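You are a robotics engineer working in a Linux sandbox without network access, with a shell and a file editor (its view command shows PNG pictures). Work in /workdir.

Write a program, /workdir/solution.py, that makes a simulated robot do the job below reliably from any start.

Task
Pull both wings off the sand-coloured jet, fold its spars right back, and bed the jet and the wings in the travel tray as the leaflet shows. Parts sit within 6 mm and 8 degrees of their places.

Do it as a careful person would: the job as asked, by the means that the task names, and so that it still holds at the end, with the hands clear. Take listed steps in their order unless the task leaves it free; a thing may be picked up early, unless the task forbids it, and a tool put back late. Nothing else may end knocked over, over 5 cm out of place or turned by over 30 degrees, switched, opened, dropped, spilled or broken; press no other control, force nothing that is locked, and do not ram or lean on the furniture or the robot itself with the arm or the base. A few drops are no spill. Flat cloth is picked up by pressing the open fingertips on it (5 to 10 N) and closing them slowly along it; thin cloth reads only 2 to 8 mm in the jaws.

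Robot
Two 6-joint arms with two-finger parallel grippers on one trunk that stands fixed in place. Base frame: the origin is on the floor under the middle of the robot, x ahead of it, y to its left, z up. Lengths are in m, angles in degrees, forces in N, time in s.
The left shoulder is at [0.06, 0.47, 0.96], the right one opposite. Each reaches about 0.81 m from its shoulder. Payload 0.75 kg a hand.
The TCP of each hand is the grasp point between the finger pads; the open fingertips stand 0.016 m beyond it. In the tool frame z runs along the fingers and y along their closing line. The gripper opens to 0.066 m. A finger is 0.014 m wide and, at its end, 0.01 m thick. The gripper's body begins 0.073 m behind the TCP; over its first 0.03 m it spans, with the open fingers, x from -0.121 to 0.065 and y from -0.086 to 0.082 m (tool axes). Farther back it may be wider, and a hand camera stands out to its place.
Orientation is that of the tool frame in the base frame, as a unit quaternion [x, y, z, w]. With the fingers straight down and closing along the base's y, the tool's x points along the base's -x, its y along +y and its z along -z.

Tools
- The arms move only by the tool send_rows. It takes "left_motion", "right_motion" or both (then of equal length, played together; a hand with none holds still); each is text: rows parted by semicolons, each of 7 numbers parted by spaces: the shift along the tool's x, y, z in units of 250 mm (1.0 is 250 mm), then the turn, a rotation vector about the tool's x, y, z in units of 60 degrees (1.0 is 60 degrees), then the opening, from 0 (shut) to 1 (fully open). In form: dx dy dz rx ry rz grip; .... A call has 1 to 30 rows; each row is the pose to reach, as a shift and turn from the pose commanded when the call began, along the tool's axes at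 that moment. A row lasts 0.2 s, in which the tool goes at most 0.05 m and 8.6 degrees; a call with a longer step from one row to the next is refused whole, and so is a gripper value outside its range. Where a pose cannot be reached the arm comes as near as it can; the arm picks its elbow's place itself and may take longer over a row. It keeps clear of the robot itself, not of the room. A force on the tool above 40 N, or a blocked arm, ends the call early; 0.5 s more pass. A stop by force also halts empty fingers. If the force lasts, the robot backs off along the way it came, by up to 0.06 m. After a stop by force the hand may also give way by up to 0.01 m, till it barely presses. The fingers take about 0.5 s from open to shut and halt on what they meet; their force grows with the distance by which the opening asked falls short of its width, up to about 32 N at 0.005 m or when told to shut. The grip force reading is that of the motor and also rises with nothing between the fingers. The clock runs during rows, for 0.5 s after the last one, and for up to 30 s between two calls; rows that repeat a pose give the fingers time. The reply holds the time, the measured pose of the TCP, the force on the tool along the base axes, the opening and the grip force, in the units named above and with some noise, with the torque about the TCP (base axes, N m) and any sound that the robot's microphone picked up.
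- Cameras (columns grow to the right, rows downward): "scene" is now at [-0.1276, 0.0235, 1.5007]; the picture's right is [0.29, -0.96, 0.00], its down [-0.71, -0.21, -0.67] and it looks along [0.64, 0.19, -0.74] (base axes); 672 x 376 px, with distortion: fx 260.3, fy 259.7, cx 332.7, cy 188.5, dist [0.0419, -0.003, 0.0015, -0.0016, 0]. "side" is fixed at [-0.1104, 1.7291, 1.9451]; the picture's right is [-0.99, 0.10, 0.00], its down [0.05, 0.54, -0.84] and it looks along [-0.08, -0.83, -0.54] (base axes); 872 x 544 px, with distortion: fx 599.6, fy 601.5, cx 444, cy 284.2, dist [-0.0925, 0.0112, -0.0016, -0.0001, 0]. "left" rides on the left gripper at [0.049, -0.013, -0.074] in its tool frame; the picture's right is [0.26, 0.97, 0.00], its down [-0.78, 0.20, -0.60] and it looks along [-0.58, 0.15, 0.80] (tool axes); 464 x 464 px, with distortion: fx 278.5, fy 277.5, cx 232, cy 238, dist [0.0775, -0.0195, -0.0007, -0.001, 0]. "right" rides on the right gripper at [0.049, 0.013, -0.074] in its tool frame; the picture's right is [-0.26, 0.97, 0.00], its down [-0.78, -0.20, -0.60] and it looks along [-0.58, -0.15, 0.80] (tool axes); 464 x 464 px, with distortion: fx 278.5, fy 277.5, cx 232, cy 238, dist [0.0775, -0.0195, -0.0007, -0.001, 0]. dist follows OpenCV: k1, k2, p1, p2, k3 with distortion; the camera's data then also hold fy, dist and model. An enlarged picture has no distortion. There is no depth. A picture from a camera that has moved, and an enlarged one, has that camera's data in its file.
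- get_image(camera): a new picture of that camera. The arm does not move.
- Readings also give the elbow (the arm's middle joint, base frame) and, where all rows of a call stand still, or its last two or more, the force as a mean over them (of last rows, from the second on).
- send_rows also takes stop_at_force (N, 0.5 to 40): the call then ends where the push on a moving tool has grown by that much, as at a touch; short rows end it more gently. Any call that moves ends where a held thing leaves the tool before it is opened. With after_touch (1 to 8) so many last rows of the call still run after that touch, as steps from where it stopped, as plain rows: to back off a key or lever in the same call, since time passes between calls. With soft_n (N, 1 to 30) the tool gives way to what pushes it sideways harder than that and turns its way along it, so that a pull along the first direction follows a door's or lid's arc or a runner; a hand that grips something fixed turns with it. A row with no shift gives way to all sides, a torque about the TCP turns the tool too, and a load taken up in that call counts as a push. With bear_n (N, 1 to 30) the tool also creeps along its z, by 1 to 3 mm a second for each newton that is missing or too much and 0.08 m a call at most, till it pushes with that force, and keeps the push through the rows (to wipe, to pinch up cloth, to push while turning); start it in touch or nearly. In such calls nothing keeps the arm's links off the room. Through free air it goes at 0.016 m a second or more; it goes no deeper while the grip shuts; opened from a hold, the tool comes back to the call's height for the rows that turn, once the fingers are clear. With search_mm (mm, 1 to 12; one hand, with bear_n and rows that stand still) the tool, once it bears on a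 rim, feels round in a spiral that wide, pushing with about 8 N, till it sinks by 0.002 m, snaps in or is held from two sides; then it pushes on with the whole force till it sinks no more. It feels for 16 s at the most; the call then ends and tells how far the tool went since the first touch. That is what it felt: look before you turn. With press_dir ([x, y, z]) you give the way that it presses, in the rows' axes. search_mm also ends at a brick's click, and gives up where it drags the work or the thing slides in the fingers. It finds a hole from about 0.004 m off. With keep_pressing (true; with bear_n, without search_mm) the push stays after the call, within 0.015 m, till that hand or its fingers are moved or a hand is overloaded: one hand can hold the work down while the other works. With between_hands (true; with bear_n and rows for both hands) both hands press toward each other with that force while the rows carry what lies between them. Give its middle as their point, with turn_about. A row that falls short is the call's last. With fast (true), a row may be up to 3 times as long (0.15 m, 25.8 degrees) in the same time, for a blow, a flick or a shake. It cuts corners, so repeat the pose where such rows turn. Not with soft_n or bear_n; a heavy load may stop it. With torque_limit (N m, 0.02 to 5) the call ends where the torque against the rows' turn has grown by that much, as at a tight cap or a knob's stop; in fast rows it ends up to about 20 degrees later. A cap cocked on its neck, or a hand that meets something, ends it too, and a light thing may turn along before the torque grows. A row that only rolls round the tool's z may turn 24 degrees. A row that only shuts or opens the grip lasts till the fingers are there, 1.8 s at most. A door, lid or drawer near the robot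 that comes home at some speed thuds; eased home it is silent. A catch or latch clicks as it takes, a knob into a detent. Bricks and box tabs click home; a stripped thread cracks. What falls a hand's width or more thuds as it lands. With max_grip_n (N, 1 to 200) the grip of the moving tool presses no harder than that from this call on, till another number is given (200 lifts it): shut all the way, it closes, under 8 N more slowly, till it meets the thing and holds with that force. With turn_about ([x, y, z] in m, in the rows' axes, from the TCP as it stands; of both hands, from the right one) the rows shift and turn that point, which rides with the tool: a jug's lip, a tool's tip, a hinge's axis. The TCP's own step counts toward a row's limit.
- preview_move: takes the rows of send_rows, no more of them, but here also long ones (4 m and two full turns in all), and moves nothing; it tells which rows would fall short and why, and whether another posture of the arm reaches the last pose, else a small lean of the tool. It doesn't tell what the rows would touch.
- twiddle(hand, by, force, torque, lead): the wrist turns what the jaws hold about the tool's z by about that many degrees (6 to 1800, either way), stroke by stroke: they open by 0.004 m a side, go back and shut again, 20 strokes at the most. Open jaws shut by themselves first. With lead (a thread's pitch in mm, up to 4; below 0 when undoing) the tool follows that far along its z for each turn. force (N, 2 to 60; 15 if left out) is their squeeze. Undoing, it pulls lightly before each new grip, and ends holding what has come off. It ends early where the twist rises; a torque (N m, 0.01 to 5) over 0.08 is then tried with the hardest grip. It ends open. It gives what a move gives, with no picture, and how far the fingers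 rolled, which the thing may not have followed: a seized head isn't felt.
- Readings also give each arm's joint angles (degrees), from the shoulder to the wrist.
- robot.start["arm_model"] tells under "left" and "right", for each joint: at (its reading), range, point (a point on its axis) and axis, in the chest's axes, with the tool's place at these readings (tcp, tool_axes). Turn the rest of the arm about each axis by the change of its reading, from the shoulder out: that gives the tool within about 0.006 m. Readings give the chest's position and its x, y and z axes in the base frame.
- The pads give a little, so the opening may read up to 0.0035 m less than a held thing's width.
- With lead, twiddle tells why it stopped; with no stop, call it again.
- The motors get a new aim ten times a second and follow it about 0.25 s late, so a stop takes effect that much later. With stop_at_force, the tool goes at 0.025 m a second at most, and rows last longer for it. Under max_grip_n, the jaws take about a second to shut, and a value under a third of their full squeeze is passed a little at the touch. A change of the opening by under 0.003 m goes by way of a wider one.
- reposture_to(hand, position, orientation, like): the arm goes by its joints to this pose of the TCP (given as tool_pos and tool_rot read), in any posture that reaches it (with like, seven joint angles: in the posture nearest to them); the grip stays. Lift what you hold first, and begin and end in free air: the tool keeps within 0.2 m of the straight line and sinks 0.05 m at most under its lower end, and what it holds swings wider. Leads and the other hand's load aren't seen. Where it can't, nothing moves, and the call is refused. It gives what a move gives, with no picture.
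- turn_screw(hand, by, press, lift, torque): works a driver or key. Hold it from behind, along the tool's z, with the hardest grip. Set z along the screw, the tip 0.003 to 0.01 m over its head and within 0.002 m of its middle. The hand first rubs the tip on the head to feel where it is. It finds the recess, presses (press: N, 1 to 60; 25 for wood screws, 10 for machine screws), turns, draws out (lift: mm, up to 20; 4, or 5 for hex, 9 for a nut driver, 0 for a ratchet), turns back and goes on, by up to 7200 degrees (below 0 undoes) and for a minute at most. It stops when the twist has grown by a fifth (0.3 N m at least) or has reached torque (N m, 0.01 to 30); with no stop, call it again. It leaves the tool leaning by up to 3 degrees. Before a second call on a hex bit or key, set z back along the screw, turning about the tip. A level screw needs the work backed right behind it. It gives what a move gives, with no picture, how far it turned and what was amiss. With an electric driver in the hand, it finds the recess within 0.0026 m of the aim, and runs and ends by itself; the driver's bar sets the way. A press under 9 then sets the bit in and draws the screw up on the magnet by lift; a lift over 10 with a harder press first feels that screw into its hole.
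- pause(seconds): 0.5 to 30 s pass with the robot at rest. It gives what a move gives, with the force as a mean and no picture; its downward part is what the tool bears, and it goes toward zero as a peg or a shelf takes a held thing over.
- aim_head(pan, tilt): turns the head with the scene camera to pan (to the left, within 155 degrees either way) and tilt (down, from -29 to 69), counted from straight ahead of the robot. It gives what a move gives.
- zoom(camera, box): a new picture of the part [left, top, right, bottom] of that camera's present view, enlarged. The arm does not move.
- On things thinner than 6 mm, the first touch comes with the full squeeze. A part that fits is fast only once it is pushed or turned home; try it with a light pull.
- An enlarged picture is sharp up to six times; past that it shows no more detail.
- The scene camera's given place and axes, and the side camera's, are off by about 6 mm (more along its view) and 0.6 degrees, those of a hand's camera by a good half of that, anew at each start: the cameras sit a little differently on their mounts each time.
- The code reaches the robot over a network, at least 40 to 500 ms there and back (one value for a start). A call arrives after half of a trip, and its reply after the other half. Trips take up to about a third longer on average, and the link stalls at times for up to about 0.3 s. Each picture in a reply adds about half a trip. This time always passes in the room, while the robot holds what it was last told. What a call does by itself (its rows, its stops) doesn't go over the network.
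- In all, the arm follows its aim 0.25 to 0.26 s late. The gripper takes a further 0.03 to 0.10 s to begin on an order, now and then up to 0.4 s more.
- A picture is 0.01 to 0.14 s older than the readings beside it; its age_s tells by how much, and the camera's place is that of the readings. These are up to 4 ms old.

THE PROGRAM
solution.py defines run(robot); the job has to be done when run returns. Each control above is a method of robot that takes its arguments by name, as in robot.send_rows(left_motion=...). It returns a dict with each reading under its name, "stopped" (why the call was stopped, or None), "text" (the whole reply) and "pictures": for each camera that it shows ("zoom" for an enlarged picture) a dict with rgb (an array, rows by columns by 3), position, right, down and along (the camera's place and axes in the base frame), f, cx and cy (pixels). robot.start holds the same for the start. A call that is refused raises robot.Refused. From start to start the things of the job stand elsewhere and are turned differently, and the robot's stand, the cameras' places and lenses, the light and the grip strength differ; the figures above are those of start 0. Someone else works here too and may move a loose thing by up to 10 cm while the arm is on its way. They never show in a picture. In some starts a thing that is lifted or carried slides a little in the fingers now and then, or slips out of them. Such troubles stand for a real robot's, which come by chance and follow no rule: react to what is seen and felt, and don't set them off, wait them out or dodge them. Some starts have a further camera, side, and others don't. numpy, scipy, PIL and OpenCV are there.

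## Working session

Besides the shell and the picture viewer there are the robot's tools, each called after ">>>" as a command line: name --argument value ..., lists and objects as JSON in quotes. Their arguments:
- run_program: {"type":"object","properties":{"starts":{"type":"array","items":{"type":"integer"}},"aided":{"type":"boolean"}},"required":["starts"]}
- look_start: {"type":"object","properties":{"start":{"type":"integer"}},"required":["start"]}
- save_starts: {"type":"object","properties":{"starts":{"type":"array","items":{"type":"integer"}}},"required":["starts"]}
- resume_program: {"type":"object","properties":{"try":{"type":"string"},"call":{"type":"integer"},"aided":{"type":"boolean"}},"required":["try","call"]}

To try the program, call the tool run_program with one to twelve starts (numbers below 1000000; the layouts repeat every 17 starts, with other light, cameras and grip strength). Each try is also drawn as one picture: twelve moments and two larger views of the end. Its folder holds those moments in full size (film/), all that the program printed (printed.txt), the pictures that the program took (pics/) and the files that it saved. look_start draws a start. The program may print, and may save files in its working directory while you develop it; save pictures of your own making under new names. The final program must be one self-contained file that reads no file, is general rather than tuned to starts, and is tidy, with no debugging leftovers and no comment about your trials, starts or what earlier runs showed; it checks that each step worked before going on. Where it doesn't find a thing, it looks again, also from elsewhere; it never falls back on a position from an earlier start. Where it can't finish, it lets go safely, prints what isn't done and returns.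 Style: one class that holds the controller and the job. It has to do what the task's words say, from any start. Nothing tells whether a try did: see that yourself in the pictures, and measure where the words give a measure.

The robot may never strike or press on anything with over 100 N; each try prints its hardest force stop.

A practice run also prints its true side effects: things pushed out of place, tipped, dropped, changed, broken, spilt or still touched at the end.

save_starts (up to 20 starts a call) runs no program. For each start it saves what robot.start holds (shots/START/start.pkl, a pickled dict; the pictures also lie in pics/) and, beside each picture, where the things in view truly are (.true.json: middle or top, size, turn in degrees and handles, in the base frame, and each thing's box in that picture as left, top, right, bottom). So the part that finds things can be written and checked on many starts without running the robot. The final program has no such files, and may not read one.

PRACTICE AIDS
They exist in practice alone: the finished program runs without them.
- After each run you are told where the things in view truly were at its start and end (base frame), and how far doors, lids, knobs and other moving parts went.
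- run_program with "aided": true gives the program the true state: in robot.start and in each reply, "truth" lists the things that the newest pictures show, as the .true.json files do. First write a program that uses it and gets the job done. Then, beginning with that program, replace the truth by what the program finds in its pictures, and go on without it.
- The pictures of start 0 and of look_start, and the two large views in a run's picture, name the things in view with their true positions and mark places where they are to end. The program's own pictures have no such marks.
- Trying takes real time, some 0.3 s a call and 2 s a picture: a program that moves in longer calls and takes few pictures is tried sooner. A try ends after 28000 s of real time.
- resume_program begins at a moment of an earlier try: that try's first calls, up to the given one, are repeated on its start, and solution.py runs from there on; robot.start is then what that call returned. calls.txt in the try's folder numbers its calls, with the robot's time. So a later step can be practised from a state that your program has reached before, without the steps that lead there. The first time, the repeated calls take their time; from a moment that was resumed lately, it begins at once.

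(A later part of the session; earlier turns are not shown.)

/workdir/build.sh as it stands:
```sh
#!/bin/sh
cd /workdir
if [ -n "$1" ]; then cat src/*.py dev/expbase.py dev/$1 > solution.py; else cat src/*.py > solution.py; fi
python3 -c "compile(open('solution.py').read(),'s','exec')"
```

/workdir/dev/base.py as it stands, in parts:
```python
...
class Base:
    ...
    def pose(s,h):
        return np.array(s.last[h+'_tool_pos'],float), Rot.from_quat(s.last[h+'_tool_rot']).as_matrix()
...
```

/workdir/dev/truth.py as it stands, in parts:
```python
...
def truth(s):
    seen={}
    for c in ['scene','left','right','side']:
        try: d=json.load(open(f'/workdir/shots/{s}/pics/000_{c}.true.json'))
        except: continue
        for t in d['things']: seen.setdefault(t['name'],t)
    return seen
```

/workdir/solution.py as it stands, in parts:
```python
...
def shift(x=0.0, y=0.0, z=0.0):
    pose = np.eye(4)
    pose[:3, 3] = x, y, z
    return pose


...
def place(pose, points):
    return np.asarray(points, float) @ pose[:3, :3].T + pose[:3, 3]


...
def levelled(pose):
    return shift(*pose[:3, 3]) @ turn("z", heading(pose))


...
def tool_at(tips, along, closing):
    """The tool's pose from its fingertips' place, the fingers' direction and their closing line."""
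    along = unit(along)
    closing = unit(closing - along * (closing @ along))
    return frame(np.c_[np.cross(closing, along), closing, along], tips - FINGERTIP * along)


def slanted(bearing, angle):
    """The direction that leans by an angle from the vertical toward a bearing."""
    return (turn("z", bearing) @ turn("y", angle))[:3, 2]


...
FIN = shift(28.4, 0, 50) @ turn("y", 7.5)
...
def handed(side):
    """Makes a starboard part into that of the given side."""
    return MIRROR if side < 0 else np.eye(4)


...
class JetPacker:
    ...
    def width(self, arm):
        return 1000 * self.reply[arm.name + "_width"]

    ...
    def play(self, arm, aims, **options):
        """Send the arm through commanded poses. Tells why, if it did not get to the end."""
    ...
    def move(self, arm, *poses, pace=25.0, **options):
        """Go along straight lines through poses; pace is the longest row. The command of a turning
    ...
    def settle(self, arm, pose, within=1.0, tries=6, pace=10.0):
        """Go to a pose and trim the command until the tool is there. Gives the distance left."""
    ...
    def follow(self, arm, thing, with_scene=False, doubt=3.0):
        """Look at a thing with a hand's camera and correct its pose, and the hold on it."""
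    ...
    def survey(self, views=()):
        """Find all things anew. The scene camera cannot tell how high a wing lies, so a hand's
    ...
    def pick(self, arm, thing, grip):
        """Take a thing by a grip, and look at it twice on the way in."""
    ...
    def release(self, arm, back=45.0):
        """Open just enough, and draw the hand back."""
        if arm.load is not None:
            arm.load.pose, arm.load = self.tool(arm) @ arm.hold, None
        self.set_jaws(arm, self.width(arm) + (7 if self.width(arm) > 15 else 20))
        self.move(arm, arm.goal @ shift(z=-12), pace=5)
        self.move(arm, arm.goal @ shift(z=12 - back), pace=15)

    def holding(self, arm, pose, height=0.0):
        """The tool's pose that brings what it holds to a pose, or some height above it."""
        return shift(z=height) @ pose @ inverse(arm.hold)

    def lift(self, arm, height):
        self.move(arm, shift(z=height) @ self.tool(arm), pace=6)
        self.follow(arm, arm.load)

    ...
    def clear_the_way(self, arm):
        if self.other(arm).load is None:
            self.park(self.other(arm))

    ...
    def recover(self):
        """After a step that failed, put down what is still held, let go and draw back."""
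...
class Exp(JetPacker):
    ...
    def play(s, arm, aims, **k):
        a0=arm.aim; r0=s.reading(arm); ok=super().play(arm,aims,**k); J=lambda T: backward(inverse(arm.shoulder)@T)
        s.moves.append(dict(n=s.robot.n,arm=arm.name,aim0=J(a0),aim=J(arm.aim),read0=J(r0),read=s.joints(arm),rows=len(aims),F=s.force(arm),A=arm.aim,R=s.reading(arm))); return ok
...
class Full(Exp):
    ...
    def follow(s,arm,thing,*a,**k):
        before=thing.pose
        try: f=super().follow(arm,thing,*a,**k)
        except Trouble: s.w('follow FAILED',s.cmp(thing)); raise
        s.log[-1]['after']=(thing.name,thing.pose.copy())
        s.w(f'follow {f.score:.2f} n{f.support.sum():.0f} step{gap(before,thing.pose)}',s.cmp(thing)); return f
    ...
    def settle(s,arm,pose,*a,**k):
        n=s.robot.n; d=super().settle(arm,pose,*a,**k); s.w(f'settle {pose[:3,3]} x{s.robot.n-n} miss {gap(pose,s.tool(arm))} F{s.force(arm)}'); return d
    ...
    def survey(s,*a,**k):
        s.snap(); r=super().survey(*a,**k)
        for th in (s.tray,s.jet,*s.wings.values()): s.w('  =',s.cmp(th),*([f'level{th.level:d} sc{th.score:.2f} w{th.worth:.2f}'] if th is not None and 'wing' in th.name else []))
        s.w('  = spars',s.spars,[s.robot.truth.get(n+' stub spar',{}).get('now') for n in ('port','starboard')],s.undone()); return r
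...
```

```bash
cd /workdir; cat resume.sh; ls runs/048_start115/state_18*; cat > dev/x_grip.py <<'E'
def experiment(e):
    arm=e.right; jet=e.jet; home=levelled(jet.pose); home[2,3]=0
    def tilt(): return e.robot.truth['sand-coloured jet']['tilt']
    for side,pitch,y,z in ((-1,35,-137,-2),(-1,45,-127,-1),(-1,55,-123,0),(1,35,-137,-2),(-1,55,-133,0),(-1,35,-130,-2),(1,45,-127,-1),(-1,45,-136,-1)):
        fin=handed(side)@FIN; along=fin[:3,:3]@-slanted(-90,pitch)
        grip=Record(key=(0,side,pitch,1),width=2.2,force=200.0,opening=26.0,pose=tool_at(place(fin,(0,y,z)),along,side*fin[:3,0]),cost=0)
        try:
            e.clear_the_way(arm); e.pick(arm,jet,grip); w=e.width(arm); out=[]
            e.lift(arm,20); out.append(tilt())
            e.settle(arm,e.holding(arm,home,24),within=4,tries=2); e.follow(arm,jet); out.append(tilt())
            for amp in (8,14,20,28,38):
                a=arm.aim; e.play(arm,[shift(z=amp)@a,shift(z=amp)@a,a,a,shift(z=amp)@a,shift(z=amp)@a,a,a]); e.follow(arm,jet); out.append((amp,tilt(),round(jet.pose[2,3])))
                if tilt()>4: break
            print(side,pitch,y,'w',round(w,1),out)
            e.settle(arm,e.holding(arm,home,3),within=2,tries=2,pace=4); e.move(arm,e.holding(arm,home,-1),pace=3); e.release(arm,60); e.follow(arm,jet,with_scene=True,doubt=5)
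        except Trouble as t:
            print(side,pitch,y,'trouble',t); e.recover(); e.survey(); jet=e.jet
E
./resume.sh 048_start115 181 x_grip.py; tail -3 solution.py | cut -c1-100
```

```text
#!/bin/sh
# ./resume.sh RUN CALL [extra.py]: dev build that goes on from a saved state
cd /workdir; ./build.sh full.py
python3 -c "
import base64,zlib;print('\nCALL=$2\nSTATE=%r'%base64.b64encode(zlib.compress(open('runs/$1/state_$2.pkl','rb').read())).decode())" >> solution.py
[ -n "$3" ] && cat dev/$3 >> solution.py
python3 -c "compile(open('solution.py').read(),'s','exec')"
runs/048_start115/state_181.pkl
            e.settle(arm,e.holding(arm,home,3),within=2,tries=2,pace=4); e.move(arm,e.holding(arm,ho
        except Trouble as t:
            print(side,pitch,y,'trouble',t); e.recover(); e.survey(); jet=e.jet
```

>>> resume_program --try "048_start115" --call 181 --aided true

```text
start 115: the program ran to its end; ended at 982 s after 318 calls; force stops 0; side effects: none; picture: runs/049_start115/film.png
truly, at the start (base frame, m): sand-coloured jet middle [0.575, 0.211, 0.796], turned -153.0 degrees; sand-coloured port wing middle [0.345, 0.119, 0.753], turned -90.0 degrees; sand-coloured starboard wing middle [0.592, 0.118, 0.762], turned -80.0 degrees; travel tray middle [0.435, -0.265, 0.763], turned -90.0 degrees; port stub spar middle [0.495, 0.262, 0.796], turned to -0.0 degrees (shut 48.0, open 0.0); travel board middle [0.455, -0.05, 0.747], turned -90.0 degrees; starboard stub spar middle [0.568, 0.116, 0.796], turned to -0.0 degrees (shut 48.0, open 0.0); travel leaflet middle [0.77, -0.229, 0.873], turned -89.0 degrees
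truly, at the end (base frame, m): sand-coloured jet middle [0.354, 0.251, 0.8], turned -90.0 degrees; sand-coloured port wing middle [0.348, 0.121, 0.753], turned -88.0 degrees; sand-coloured starboard wing middle [0.589, 0.116, 0.753], turned -71.0 degrees; port stub spar middle [0.285, 0.186, 0.797], turned to 48.0 degrees (shut 48.0, open 0.0); starboard stub spar middle [0.423, 0.186, 0.797], turned to 47.8 degrees (shut 48.0, open 0.0); travel board middle [0.455, -0.05, 0.747], turned -90.0 degrees; travel tray middle [0.435, -0.266, 0.763], turned -90.0 degrees
truly, parts that move: port stub spar turns from 48 (shut) to 0 (open) degrees: -0 at the start, -0 to 48 on the way, 48 at the end; starboard stub spar turns from 48 (shut) to 0 (open) degrees: -0 at the start, -0 to 48 on the way, 47.8 at the end
-1 35 -137 w 2.1 [0, 0, (8, 1, 21), (14, 1, 24), (20, 0, 29), (28, 1, 36), (38, 10, 15)]
-1 45 -127 w 2.2 [5, 0, (8, 1, 21), (14, 0, 26), (20, 1, 36), (28, 1, 41), (38, 9, 18)]
-1 55 -123 trouble the jet slipped out of the fingers
1 35 -137 w 2.1 [4, 1, (8, 1, 24), (14, 1, 27), (20, 2, 22), (28, 2, 26), (38, 2, 27)]
-1 55 -133 w 2.4 [4, 0, (8, 0, 24), (14, 0, 28), (20, 0, 31), (28, 0, 33), (38, 0, 34)]
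-1 35 -130 w 2.1 [5, 0, (8, 1, 18), (14, 0, 22), (20, 0, 28), (28, 1, 38), (38, 1, 39)]
1 45 -127 w 2.4 [4, 1, (8, 1, 27), (14, 1, 23), (20, 1, 32), (28, 1, 36), (38, 1, 37)]
-1 45 -136 w 2.3 [5, 0, (8, 0, 23), (14, 0, 25), (20, 1, 34), (28, 1, 38), (38, 1, 38)]
calls 499 wall 589 cpu 29
```

```bash
cd /workdir; ls; wc -l src/*; cat build.sh; cat src/00_head.py src/10_models.py
```

```text
build.sh
dev
mini.sh
pics
res.sh
resume.sh
runs
shots
solution.py
src
start0
top.sh
v
   256 src/00_head.py
   176 src/10_models.py
   260 src/20_vision.py
    85 src/30_grips.py
   190 src/40_robot.py
   168 src/50_look.py
   252 src/60_find.py
   260 src/70_plan.py
   316 src/80_skills.py
   109 src/90_job.py
  2072 total
#!/bin/sh
cd /workdir
if [ -n "$1" ]; then cat src/*.py dev/expbase.py dev/$1 > solution.py; else cat src/*.py > solution.py; fi
python3 -c "compile(open('solution.py').read(),'s','exec')"
"""Pack the model jet: wings off, spars back, jet and wings into the travel tray.

Lengths are in millimetres and poses are 4 x 4 matrices. The working frame is the board's: its
origin lies in the middle of the cutting mat, x points away from the robot, y to its left, z up.
Every picture is registered to the mat's grid and the tray, which also calibrates the arm that
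took it. The parts are found and followed by matching their outlines in these pictures.
"""
from collections import Counter
from contextlib import suppress
from functools import lru_cache, partial
from itertools import product
from types import SimpleNamespace as Record

import cv2
import numpy as np
from scipy.ndimage import gaussian_filter1d
from scipy.spatial import ConvexHull, cKDTree
from scipy.spatial.transform import Rotation

UP = np.array([0.0, 0.0, 1.0])
NOWHERE = np.zeros((0, 3))
MOST_STEPS, MOST_CHAINS = 30, 1500
PATIENCE = {"stow": 4, "fold": 4, "turn_over": 4, "pry": 3, "work_loose": 2, "take_off": 2}
JOLTS = np.vstack([np.eye(6), -np.eye(6)]) * (10, 10, 10, 10, 10, 8)


# ---------------------------------------------------------------- poses

def shift(x=0.0, y=0.0, z=0.0):
    pose = np.eye(4)
    pose[:3, 3] = x, y, z
    return pose


def turn(axis, degrees):
    pose = np.eye(4)
    i, j = {"x": (1, 2), "y": (2, 0), "z": (0, 1)}[axis]
    pose[i, i] = pose[j, j] = np.cos(np.radians(degrees))
    pose[j, i] = np.sin(np.radians(degrees))
    pose[i, j] = -pose[j, i]
    return pose


def frame(axes, origin):
    pose = np.eye(4)
    pose[:3, :3], pose[:3, 3] = axes, origin
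    return pose


def inverse(pose):
    return frame(pose[:3, :3].T, -pose[:3, 3] @ pose[:3, :3])


def place(pose, points):
    return np.asarray(points, float) @ pose[:3, :3].T + pose[:3, 3]


def unit(vectors):
    return vectors / (np.linalg.norm(vectors, axis=-1, keepdims=True) + 1e-12)


def nudge(pose, step):
    """Shift a pose by step[:3] and turn it about its own origin by step[3:] (degrees)."""
    spin = Rotation.from_rotvec(step[3:], degrees=True).as_matrix()
    return frame(spin @ pose[:3, :3], pose[:3, 3] + step[:3])


def gap(start, goal):
    """The step that nudges start onto goal."""
    spin = Rotation.from_matrix(goal[:3, :3] @ start[:3, :3].T).as_rotvec(degrees=True)
    return np.r_[goal[:3, 3] - start[:3, 3], spin]


def apart(start, goal):
    """Distance and angle between two poses."""
    return np.linalg.norm(gap(start, goal).reshape(2, 3), axis=1)


def heading(pose):
    return np.degrees(np.arctan2(pose[1, 0], pose[0, 0]))


def levelled(pose):
    return shift(*pose[:3, 3]) @ turn("z", heading(pose))


def lean(pose):
    """How far a pose's z axis is from the vertical."""
    return np.degrees(np.arccos(min(1.0, abs(pose[2, 2]))))


# ---------------------------------------------------------------- the arms

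UPPER_ARM, FOREARM, WRIST, ELBOW_SET = 305.94, 300.0, 200.0, 11.31
JOINT_LOW = np.array([-120, -90, 26, -110, 8, -168])
JOINT_HIGH = np.array([120, 66, 165, 110, 122, 168])
FULL_OPENING, FINGERTIP = 66.0, 16.0
DOWN = turn("y", 180)
STAND_FRONT, STAND_TOP = 174.0, 844.0

# By how much friction holds each joint back from its command, turning back and turning onward.
JOINT_LAG = np.array([[-0.15, -1.8, -0.75, -0.12, -0.1, -0.15], [0.13, -0.25, -0.1, 0.15, 0.2, 0.15]])
JOINT_CLOSE = np.array([0.04, 0.05, 0.07, 0.15, 0.12, 0.2])

# Spread of an arm's unknown errors: its foot's pose, joint zeros, tool shift and joint slack.
ARM_SPREAD = np.r_[8, 8, 8, 0.3, 0.3, 0.7, 0.7, 1, 1.2, 3, 3, 3, 3, 2, 2,
                   0.12, 0.2, 0.2, 0.4, 0.4, 0.4]


def forward(joints):
    """The tool's pose, seen from the shoulder."""
    waist, shoulder, elbow, roll, pitch, twist = joints
    return (turn("z", waist) @ turn("y", shoulder + ELBOW_SET) @ shift(z=UPPER_ARM)
            @ turn("y", elbow - ELBOW_SET) @ shift(z=FOREARM)
            @ turn("z", roll) @ turn("y", pitch) @ turn("z", twist) @ shift(z=WRIST))


def backward(poses):
    """The joints for tool poses seen from the shoulder; out of reach, the arm is stretched."""
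    x, y, z = np.moveaxis(poses[..., :3, 3] - WRIST * poses[..., :3, 2], -1, 0)
    bend = np.arccos(np.clip((x * x + y * y + z * z - UPPER_ARM ** 2 - FOREARM ** 2)
                             / (2 * UPPER_ARM * FOREARM), -1, 1))
    rise = np.arctan2(np.hypot(x, y), z) - np.arctan2(FOREARM * np.sin(bend),
                                                      UPPER_ARM + FOREARM * np.cos(bend))
    waist = np.arctan2(y, x)
    along = np.stack([np.cos(waist) * np.sin(rise + bend), np.sin(waist) * np.sin(rise + bend),
                      np.cos(rise + bend)], -1)
    across = np.stack([-np.sin(waist), np.cos(waist), 0 * waist], -1)
    rest = np.stack([np.cross(across, along), across, along], -2) @ poses[..., :3, :3]
    joints = [waist, rise, bend, np.arctan2(rest[..., 1, 2], rest[..., 0, 2]),
              np.arccos(np.clip(rest[..., 2, 2], -1, 1)), np.arctan2(rest[..., 2, 1], -rest[..., 2, 0])]
    return np.degrees(np.stack(joints, -1)) + [0, -ELBOW_SET, ELBOW_SET, 0, 0, 0]


def parking(side):
    return shift(260, side * 470, 1040) @ DOWN


def tool_at(tips, along, closing):
    """The tool's pose from its fingertips' place, the fingers' direction and their closing line."""
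    along = unit(along)
    closing = unit(closing - along * (closing @ along))
    return frame(np.c_[np.cross(closing, along), closing, along], tips - FINGERTIP * along)


def slanted(bearing, angle):
    """The direction that leans by an angle from the vertical toward a bearing."""
    return (turn("z", bearing) @ turn("y", angle))[:3, 2]


# ---------------------------------------------------------------- shapes

def edges(chain, channel, spacing=5.0, closed=False, inside=None, facing=None):
    """Samples along a chain of edges. The channel is brighter on the chain's left, seen from
    above, or on the side of the point inside; with facing, the chain shows from that side only."""
    chain = np.array(list(chain) + list(chain[:1]) * closed, float)
    points, tangents = [], []
    for start, end in zip(chain[:-1], chain[1:]):
        count = max(1, round(np.linalg.norm(end - start) / spacing))
        points.append(start + np.outer((np.arange(count) + 0.5) / count, end - start))
        tangents.append(np.tile(unit(end - start), (count, 1)))
    points, tangents = np.vstack(points), np.vstack(tangents)
    inward = np.cross(UP, tangents) if inside is None else unit(np.array(inside) - points)
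    return Record(channel=channel, points=points, tangents=tangents, inward=inward,
                  facing=np.zeros_like(points) + (0 if facing is None else facing))


def merged(groups):
    """Join edge samples into one group for each channel."""
    return [Record(channel=channel, **{key: np.vstack([vars(group)[key] for group in groups
                                                       if group.channel == channel])
                                       for key in ("points", "tangents", "inward", "facing")})
            for channel in sorted({group.channel for group in groups})]


def moved(pose, groups):
    axes = pose[:3, :3].T
    return [Record(channel=group.channel, points=place(pose, group.points),
                   tangents=group.tangents @ axes, inward=group.inward @ axes,
                   facing=group.facing @ axes) for group in groups]


def solid(corners):
    """A convex solid: its corners, its face planes and points spread over its skin."""
    corners = np.array(corners, float)
    hull = ConvexHull(corners)
    skin = []
    for triangle in corners[hull.simplices]:
        count = int(np.linalg.norm(triangle - np.roll(triangle, 1, 0), axis=1).max() / 4) + 1
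        a, b = np.triu_indices(count + 1)
        skin.append(np.c_[a, b - a, count - b] @ triangle / count)
    skin = np.vstack(skin)
    skin = skin[np.unique(np.round(skin / 3.5), axis=0, return_index=True)[1]]
    return Record(corners=corners, planes=np.unique(hull.equations.round(4), axis=0),
                  skin=np.vstack([skin, corners]))


def prism(outline, bottom, top):
    return solid([(x, y, z) for x, y in outline for z in (bottom, top)])


def block(xs, ys, zs):
    return solid(list(product(xs, ys, zs)))


def rectangle(xs, ys, z):
    return [(xs[0], ys[0], z), (xs[1], ys[0], z), (xs[1], ys[1], z), (xs[0], ys[1], z)]


def depth(solids, points):
    """How far points lie outside the nearest of some solids (below zero: inside)."""
    return np.min([(points @ each.planes[:, :3].T + each.planes[:, 3]).max(-1)
                   for each in solids], axis=0)


def hidden(solids, points, eye, margin):
    """Which points the solids, grown by the margin, hide from the eye."""
    result = np.zeros(len(points), bool)
    rays = eye - points
    start = 7.0 / np.linalg.norm(rays, axis=1)
    for each in solids:
        height = points @ each.planes[:, :3].T + each.planes[:, 3] - margin
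        slope = rays @ each.planes[:, :3].T + 1e-9
        crossing = -height / slope
        enter = np.where(slope < 0, crossing, -np.inf).max(1)
        leave = np.where(slope > 0, crossing, np.inf).min(1)
        result |= np.maximum(enter, start) < np.minimum(leave, 1)
    return result


MIRROR = np.diag([-1.0, 1, 1, 1])


def carried(pose, solids):
    """Solids moved or mirrored by a pose."""
    return [Record(corners=place(pose, each.corners), skin=place(pose, each.skin),
                   planes=each.planes @ inverse(pose)) for each in solids]


def both_sides(solids):
    return solids + carried(MIRROR, solids)


def skin_of(pose, solids):
    return place(pose, np.vstack([each.skin for each in solids]))


def clearance(pose, solids, points):
    """How far some solids at a pose stay from the points, up to 30 mm."""
    local = place(inverse(pose), points)
    least = 30.0
    for each in solids:
        near = ((local > each.corners.min(0) - least) & (local < each.corners.max(0) + least)).all(1)
        if near.any():
            least = min(least, depth([each], local[near]).min())
    return least

# The cutting mat; the top and the near edge of the table under it; the wall on the right.
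MAT, MAT_COLOUR = np.array([168.0, 428.0]), np.array([79.0, 89.0, 104.0])
TABLE, TABLE_EDGE, WALL = -10.0, -205.0, -635.0
MAT_SPACE = [block((-160, 160), (-420, 420), (-1, 0))]
MAT_EDGES = [edges(rectangle((-168, 168), (-428, 428), 0)[::-1], "warm", 8, closed=True)]
GRID = merged([edges([(x, -410, 0), (x, 410, 0)], "line", 12) for x in [*range(-150, 151, 20), 162]]
              + [edges([(-150, y, 0), (150, y, 0)], "line", 12)
                 for y in [*range(-410, 411, 20), -422, 422]])

# The tray, about its middle on the mat. The jet's nose and the wings' tips point along its y.
TRAY, TRAY_ON_MAT = np.array([123.0, 205.0]), shift(-20, -215)
TRAY_FLOOR, TRAY_RIM, BED_HEIGHT = 7.0, 27.0, 19.0
BED_OUTLINE = [(98, 66.8), (103.3, 197.6), (77.6, 183.1), (37, 80), (77.8, 64.9)]
TRAY_WALLS = ([block((-123, 123), (end * 201, end * 205), (0, TRAY_RIM)) for end in (-1, 1)]
              + both_sides([block((119, 123), (-205, 205), (0, TRAY_RIM))]))
TRAY_SOLIDS = TRAY_WALLS + both_sides(
    [block((32, 108), (88, 96.5), (0, BED_HEIGHT)), block((60, 110), (159, 167.5), (0, BED_HEIGHT))]
    + [block((x - 3, x + 3), (y - 3, y + 3), (0, 25)) for x, y in
       ((35.5, 92.3), (104.8, 92.3), (63.2, 163.2), (106.9, 163.2), (60.7, 67))])
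TRAY_PRINTS = both_sides([prism(BED_OUTLINE, TRAY_FLOOR - 1, TRAY_FLOOR + 1)])
TRAY_SPACE = [block((-123, 123), (-205, 205), (0, TRAY_RIM))]
TRAY_PLAN = [(rectangle((-127, 127), (-209, 209), 0), 1), (rectangle((-112, 112), (-194, 194), 0), -0.15)]
BOARD_PLAN = [(rectangle((-168, 168), (-428, 428), 0), -0.5), (rectangle((-130, 130), (110, 380), 0), 0),
              (rectangle((-143, 103), (-420, -10), 0), 0.3), (rectangle((-133, 93), (-410, -20), 0), -0.3)]
JET_BED = shift(z=TRAY_FLOOR)
WING_BEDS = {side: shift(side * 70.4, 131.2, BED_HEIGHT + 2.5) @ turn("z", side * 90)
             for side in (-1, 1)}

# The room behind the tray, where the leaflet stands.
LEAFLET_SPACE = [solid([(x, y, z) for y in (-420, 90) for x, z in
                        ((205, -10), (270, 275), (420, 275), (420, -10))])]


def tray_edges():
    def on_floor(outline):
        return [(x, y, 6.5) for x, y in outline]
    half = [edges(on_floor(BED_OUTLINE), "light", 4, closed=True),
            edges(on_floor([(118.7, 200), (118.7, -200)]), "warm", 6, facing=(-1, 0, 0)),
            edges(on_floor([(0, 200), (118, 200)]), "warm", 6, facing=(0, -1, 0)),
            edges(on_floor([(118, -201), (0, -201)]), "warm", 6, facing=(0, 1, 0)),
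            edges([(119, 202.8, 25.7), (0, 202.8, 25.7)], "warm", 6, facing=(0, -1, 0)),
            edges(rectangle((39.5, 61.5), (-74, -39.4), 13.5), "light", 5, closed=True),
            edges([(0, 74, 13.5), (12.7, 74, 13.5), (12.7, 100.5, 13.5), (0, 100.5, 13.5)], "light", 5)]
    return merged(half + moved(MIRROR, half))


TRAY_EDGES = tray_edges()

# The jet, about the middle of its footprint: x to starboard, y forward.
DECK = [(23.8, -80.7, 51.5), (46.1, -67.8, 51.8), (52.6, -59.3, 52.4), (68.5, -19.1, 49.5),
        (35.7, 58.8, 47.8), (15.9, 58.8, 48.6)]
TAILPLANE = [(x, y, 37.3) for x, y in ((47.7, -166.5), (55.1, -180.8), (102.1, -189), (111, -181.6),
                                       (108.7, -173), (49, -106.1))]
JET_PATCHES = [[(10.7, 45.5, 58.6), (0, 45.4, 61)], [(39.3, -113.3, 46.1), (27.4, -84.8, 47.5)],
               [(9.1, -182.3, 40.1), (17.1, -155.5, 43)],
               [(18.8, 1, 53), (28.6, 1, 53), (28.6, -9.7, 53), (18.8, -9.7, 53), (18.8, 1, 53)],
               [(21.3, 45.7, 50.7), (28.1, 45.7, 50.7), (28.1, 26, 52.1), (21.3, 26, 52.1),
                (21.3, 45.7, 50.7)]]
JET_SEAMS = [[(42.3, -20, 53), (42.3, -62, 52.7)], [(23.2, -38, 53.3), (23.2, -76, 52.5)],
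             [(24, -37, 52.8), (57, -37.8, 52.2)], [(24, -55.9, 52.8), (50, -55.8, 52.2)],
             [(0, -95.1, 49.8), (26, -95.1, 49)]]
JET_SOLIDS = (
    [solid([(side * x, y, z) for side in (-1, 1) for x, y, top in DECK[1:5] for z in (42, top + 1)]),
     solid([(side * x, y, z) for side in (-1, 1) for x, y, z in
            ((46, -165, 20), (46, -165, 40), (46, -60, 47), (14, -60, 54), (40, -60, 20),
             (35, 50, 22), (35, 50, 45), (9, -186, 40), (9, -186, 36))]),
     solid([(side * x, y, z) for side in (-1, 1) for x, y, z in
            ((6, -55, 53), (15, 47, 52), (8, 47, 64), (6, 85, 69), (6, 118, 65), (15, 125, 45),
             (15, 47, 35), (10, 47, 28), (10, 125, 28), (8, 160, 44), (8, 160, 30), (1, 190, 33))]),
     block((-5, 5), (80, 94), (0, 30))]
    + both_sides([solid([(x, y, z + rise) for x, y, z in TAILPLANE for rise in (-1.5, 1.5)]),
                  solid([(x + side, y, z) for side in (-2, 2) for x, y, z in
                         ((28.4, -108, 50), (28, -170, 44), (35, -190, 100), (35, -168, 100))]),
                  block((46, 55), (-68, -48), (0, 40))]))


def jet_edges():
    half = ([edges(chain, "warm", 4) for chain in (DECK, TAILPLANE, *JET_PATCHES)]
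            + [edges(seam, "seam", 5) for seam in JET_SEAMS])
    return merged(half + moved(MIRROR, half))


JET_EDGES = jet_edges()
JET_PLAN = [(rectangle((-75, 75), (-100, 190), 0), -0.4)] + [
    (place(mirror, outline), 1) for mirror in (np.eye(4), MIRROR)
    for outline in ([(0, -185, 0), (22, -160, 0), *DECK, (0, 45, 0)], TAILPLANE)]

# The starboard fin's root, and the starboard spar about its pivot; it folds clockwise.
FIN = shift(28.4, 0, 50) @ turn("y", 7.5)
JET_TOP = [(0, -40, 55), (30, 0, 53), (-30, 0, 53)]
WHEELS = [(0, 87, 0), (-50.5, -57, 0), (50.5, -57, 0)]
SPAR_PIVOT, SPAR_FOLD = (56.0, -43.0, 47.0), 48.0
SPAR = [(2, -10.9), (59.8, -20.1), (63.2, -4.1), (8, 11.1)]
SPAR_TOUCH, SPAR_FRONT = (50.0, -0.5, 0.0), np.array([0.265, 0.964, 0.0])
SPAR_SOLIDS = [prism(SPAR, -2, 2)]
SPAR_EDGES = [edges([(x, y, 1.3) for x, y in SPAR], "light", 3)]

# The starboard wing, about its middle, in the jet's axes. Its edges are sharp, its top is
# sand-coloured with dark seams, and its underside is plain grey.
WING = [(-66.6, -27.3), (67.8, -32.6), (58.8, -12.7), (51.1, -6.9), (-51.8, 33.3), (-67.0, -9.0)]
WING_SEAMS = [[(-50, 25.5), (49.6, -11)], [(-62, -12.1), (57, -22.7)], [(-55, -4.2), (-38, -5.3)],
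              [(-31.8, -8), (-31.8, -26)], [(-15.4, -9), (-16, -17)], [(8, -14), (8.7, -28)],
              [(49.8, -12), (52.3, -27)]]
WING_SOLIDS = [solid([(x, y, 0) for x, y in WING]
                     + [(0.9 * x, 0.6 * y - 3, z) for x, y in WING for z in (-2.5, 2.5)])]
WING_EDGES = merged(
    [edges([(x, y, 0) for x, y in WING], channel, 4, True, (0, -10, 0), (0, 0, face))
     for channel, face in (("warm", 1), ("light", -1))]
    + [edges([(x, y, 1.2) for x, y in seam], "seam", 4, facing=UP) for seam in WING_SEAMS])
WING_FACE = np.array([(x, y, 0) for x, y in product(range(-64, 65, 5), range(-32, 33, 5))
                      if cv2.pointPolygonTest(np.float32(WING), (x, y), True) > 2], float)
WING_TOP = [(-45, 3, 0), (-12, -3.6, 0), (25, -11, 0)]
WING_SWEEP, WING_ON_MAT, WING_ON_SPAR = 11.7, 2.5, shift(64, -13)
SIDES = {-1: "port", 1: "starboard"}


def handed(side):
    """Makes a starboard part into that of the given side."""
    return MIRROR if side < 0 else np.eye(4)


def spar_frame(side, angle):
    return handed(side) @ shift(*SPAR_PIVOT) @ turn("z", -angle)


def new_tray(pose):
    return Record(name="tray", pose=pose, solids=TRAY_SOLIDS, edges=TRAY_EDGES)


def new_jet(pose, spars):
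    solids = [each for side in SIDES for each in carried(spar_frame(side, spars[side]), SPAR_SOLIDS)]
    return Record(name="jet", pose=pose, spars=spars, solids=JET_SOLIDS + solids, edges=JET_EDGES)


def new_wing(side, pose):
    return Record(name=SIDES[side] + " wing", side=side, pose=pose,
                  solids=carried(handed(side), WING_SOLIDS), edges=moved(handed(side), WING_EDGES))


# The hand, in the tool's frame.
FINGER = [solid([(x, y, z) for z, back, front, thickness in
                 ((FINGERTIP, -7, 7, 9), (-50, -32, 26, 30), (-73, -32, 26, 30))
                 for x in (back, front) for y in (0, thickness)])]
HAND_BODY = [block((-30, 22), (-86, 86), (-73, -99)), block((-45, 30), (-38, 38), (-99, -215)),
             block((-121, -45), (-24, 24), (-93, -138))]
HAND_CAMERA = [block((22, 65), (-30, -2), (-68, -100))]


@lru_cache(maxsize=None)
def hand_solids(side, opening):
    """The two fingers, then the rest of the left (side 1) or the right hand."""
    across = np.diag([1.0, -1, 1, 1])
    finger = carried(shift(y=opening / 2), FINGER)
    return (finger + carried(across, finger) + HAND_BODY
            + (HAND_CAMERA if side > 0 else carried(across, HAND_CAMERA)))


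@lru_cache(maxsize=None)
def hand_points(side, opening):
    solids = hand_solids(side, opening)
    return np.vstack([each.corners for each in solids] + [skin_of(np.eye(4), solids)[::25]])


def finger_edges(opening):
    """The fingers' outline as the hand's camera sees it, in the tool's frame."""
    groups = []
    for side in (-1, 1):
        def at(x, y, z):
            return x, side * (opening / 2 + y), z
        inside = at(0, 6, -5)
        groups += [edges([at(3.5, 0, 16), at(-3.5, 0, 16)], "dark", 1.5, inside=inside),
                   edges([at(-5.6, 0.2, 14), at(-18.5, 3.8, -22)], "dark", 3, inside=inside),
                   edges([at(5.3, 2.9, 13.7), at(10.6, 14.4, -12.5)], "dark", 3, inside=inside)]
    return merged(groups)
```

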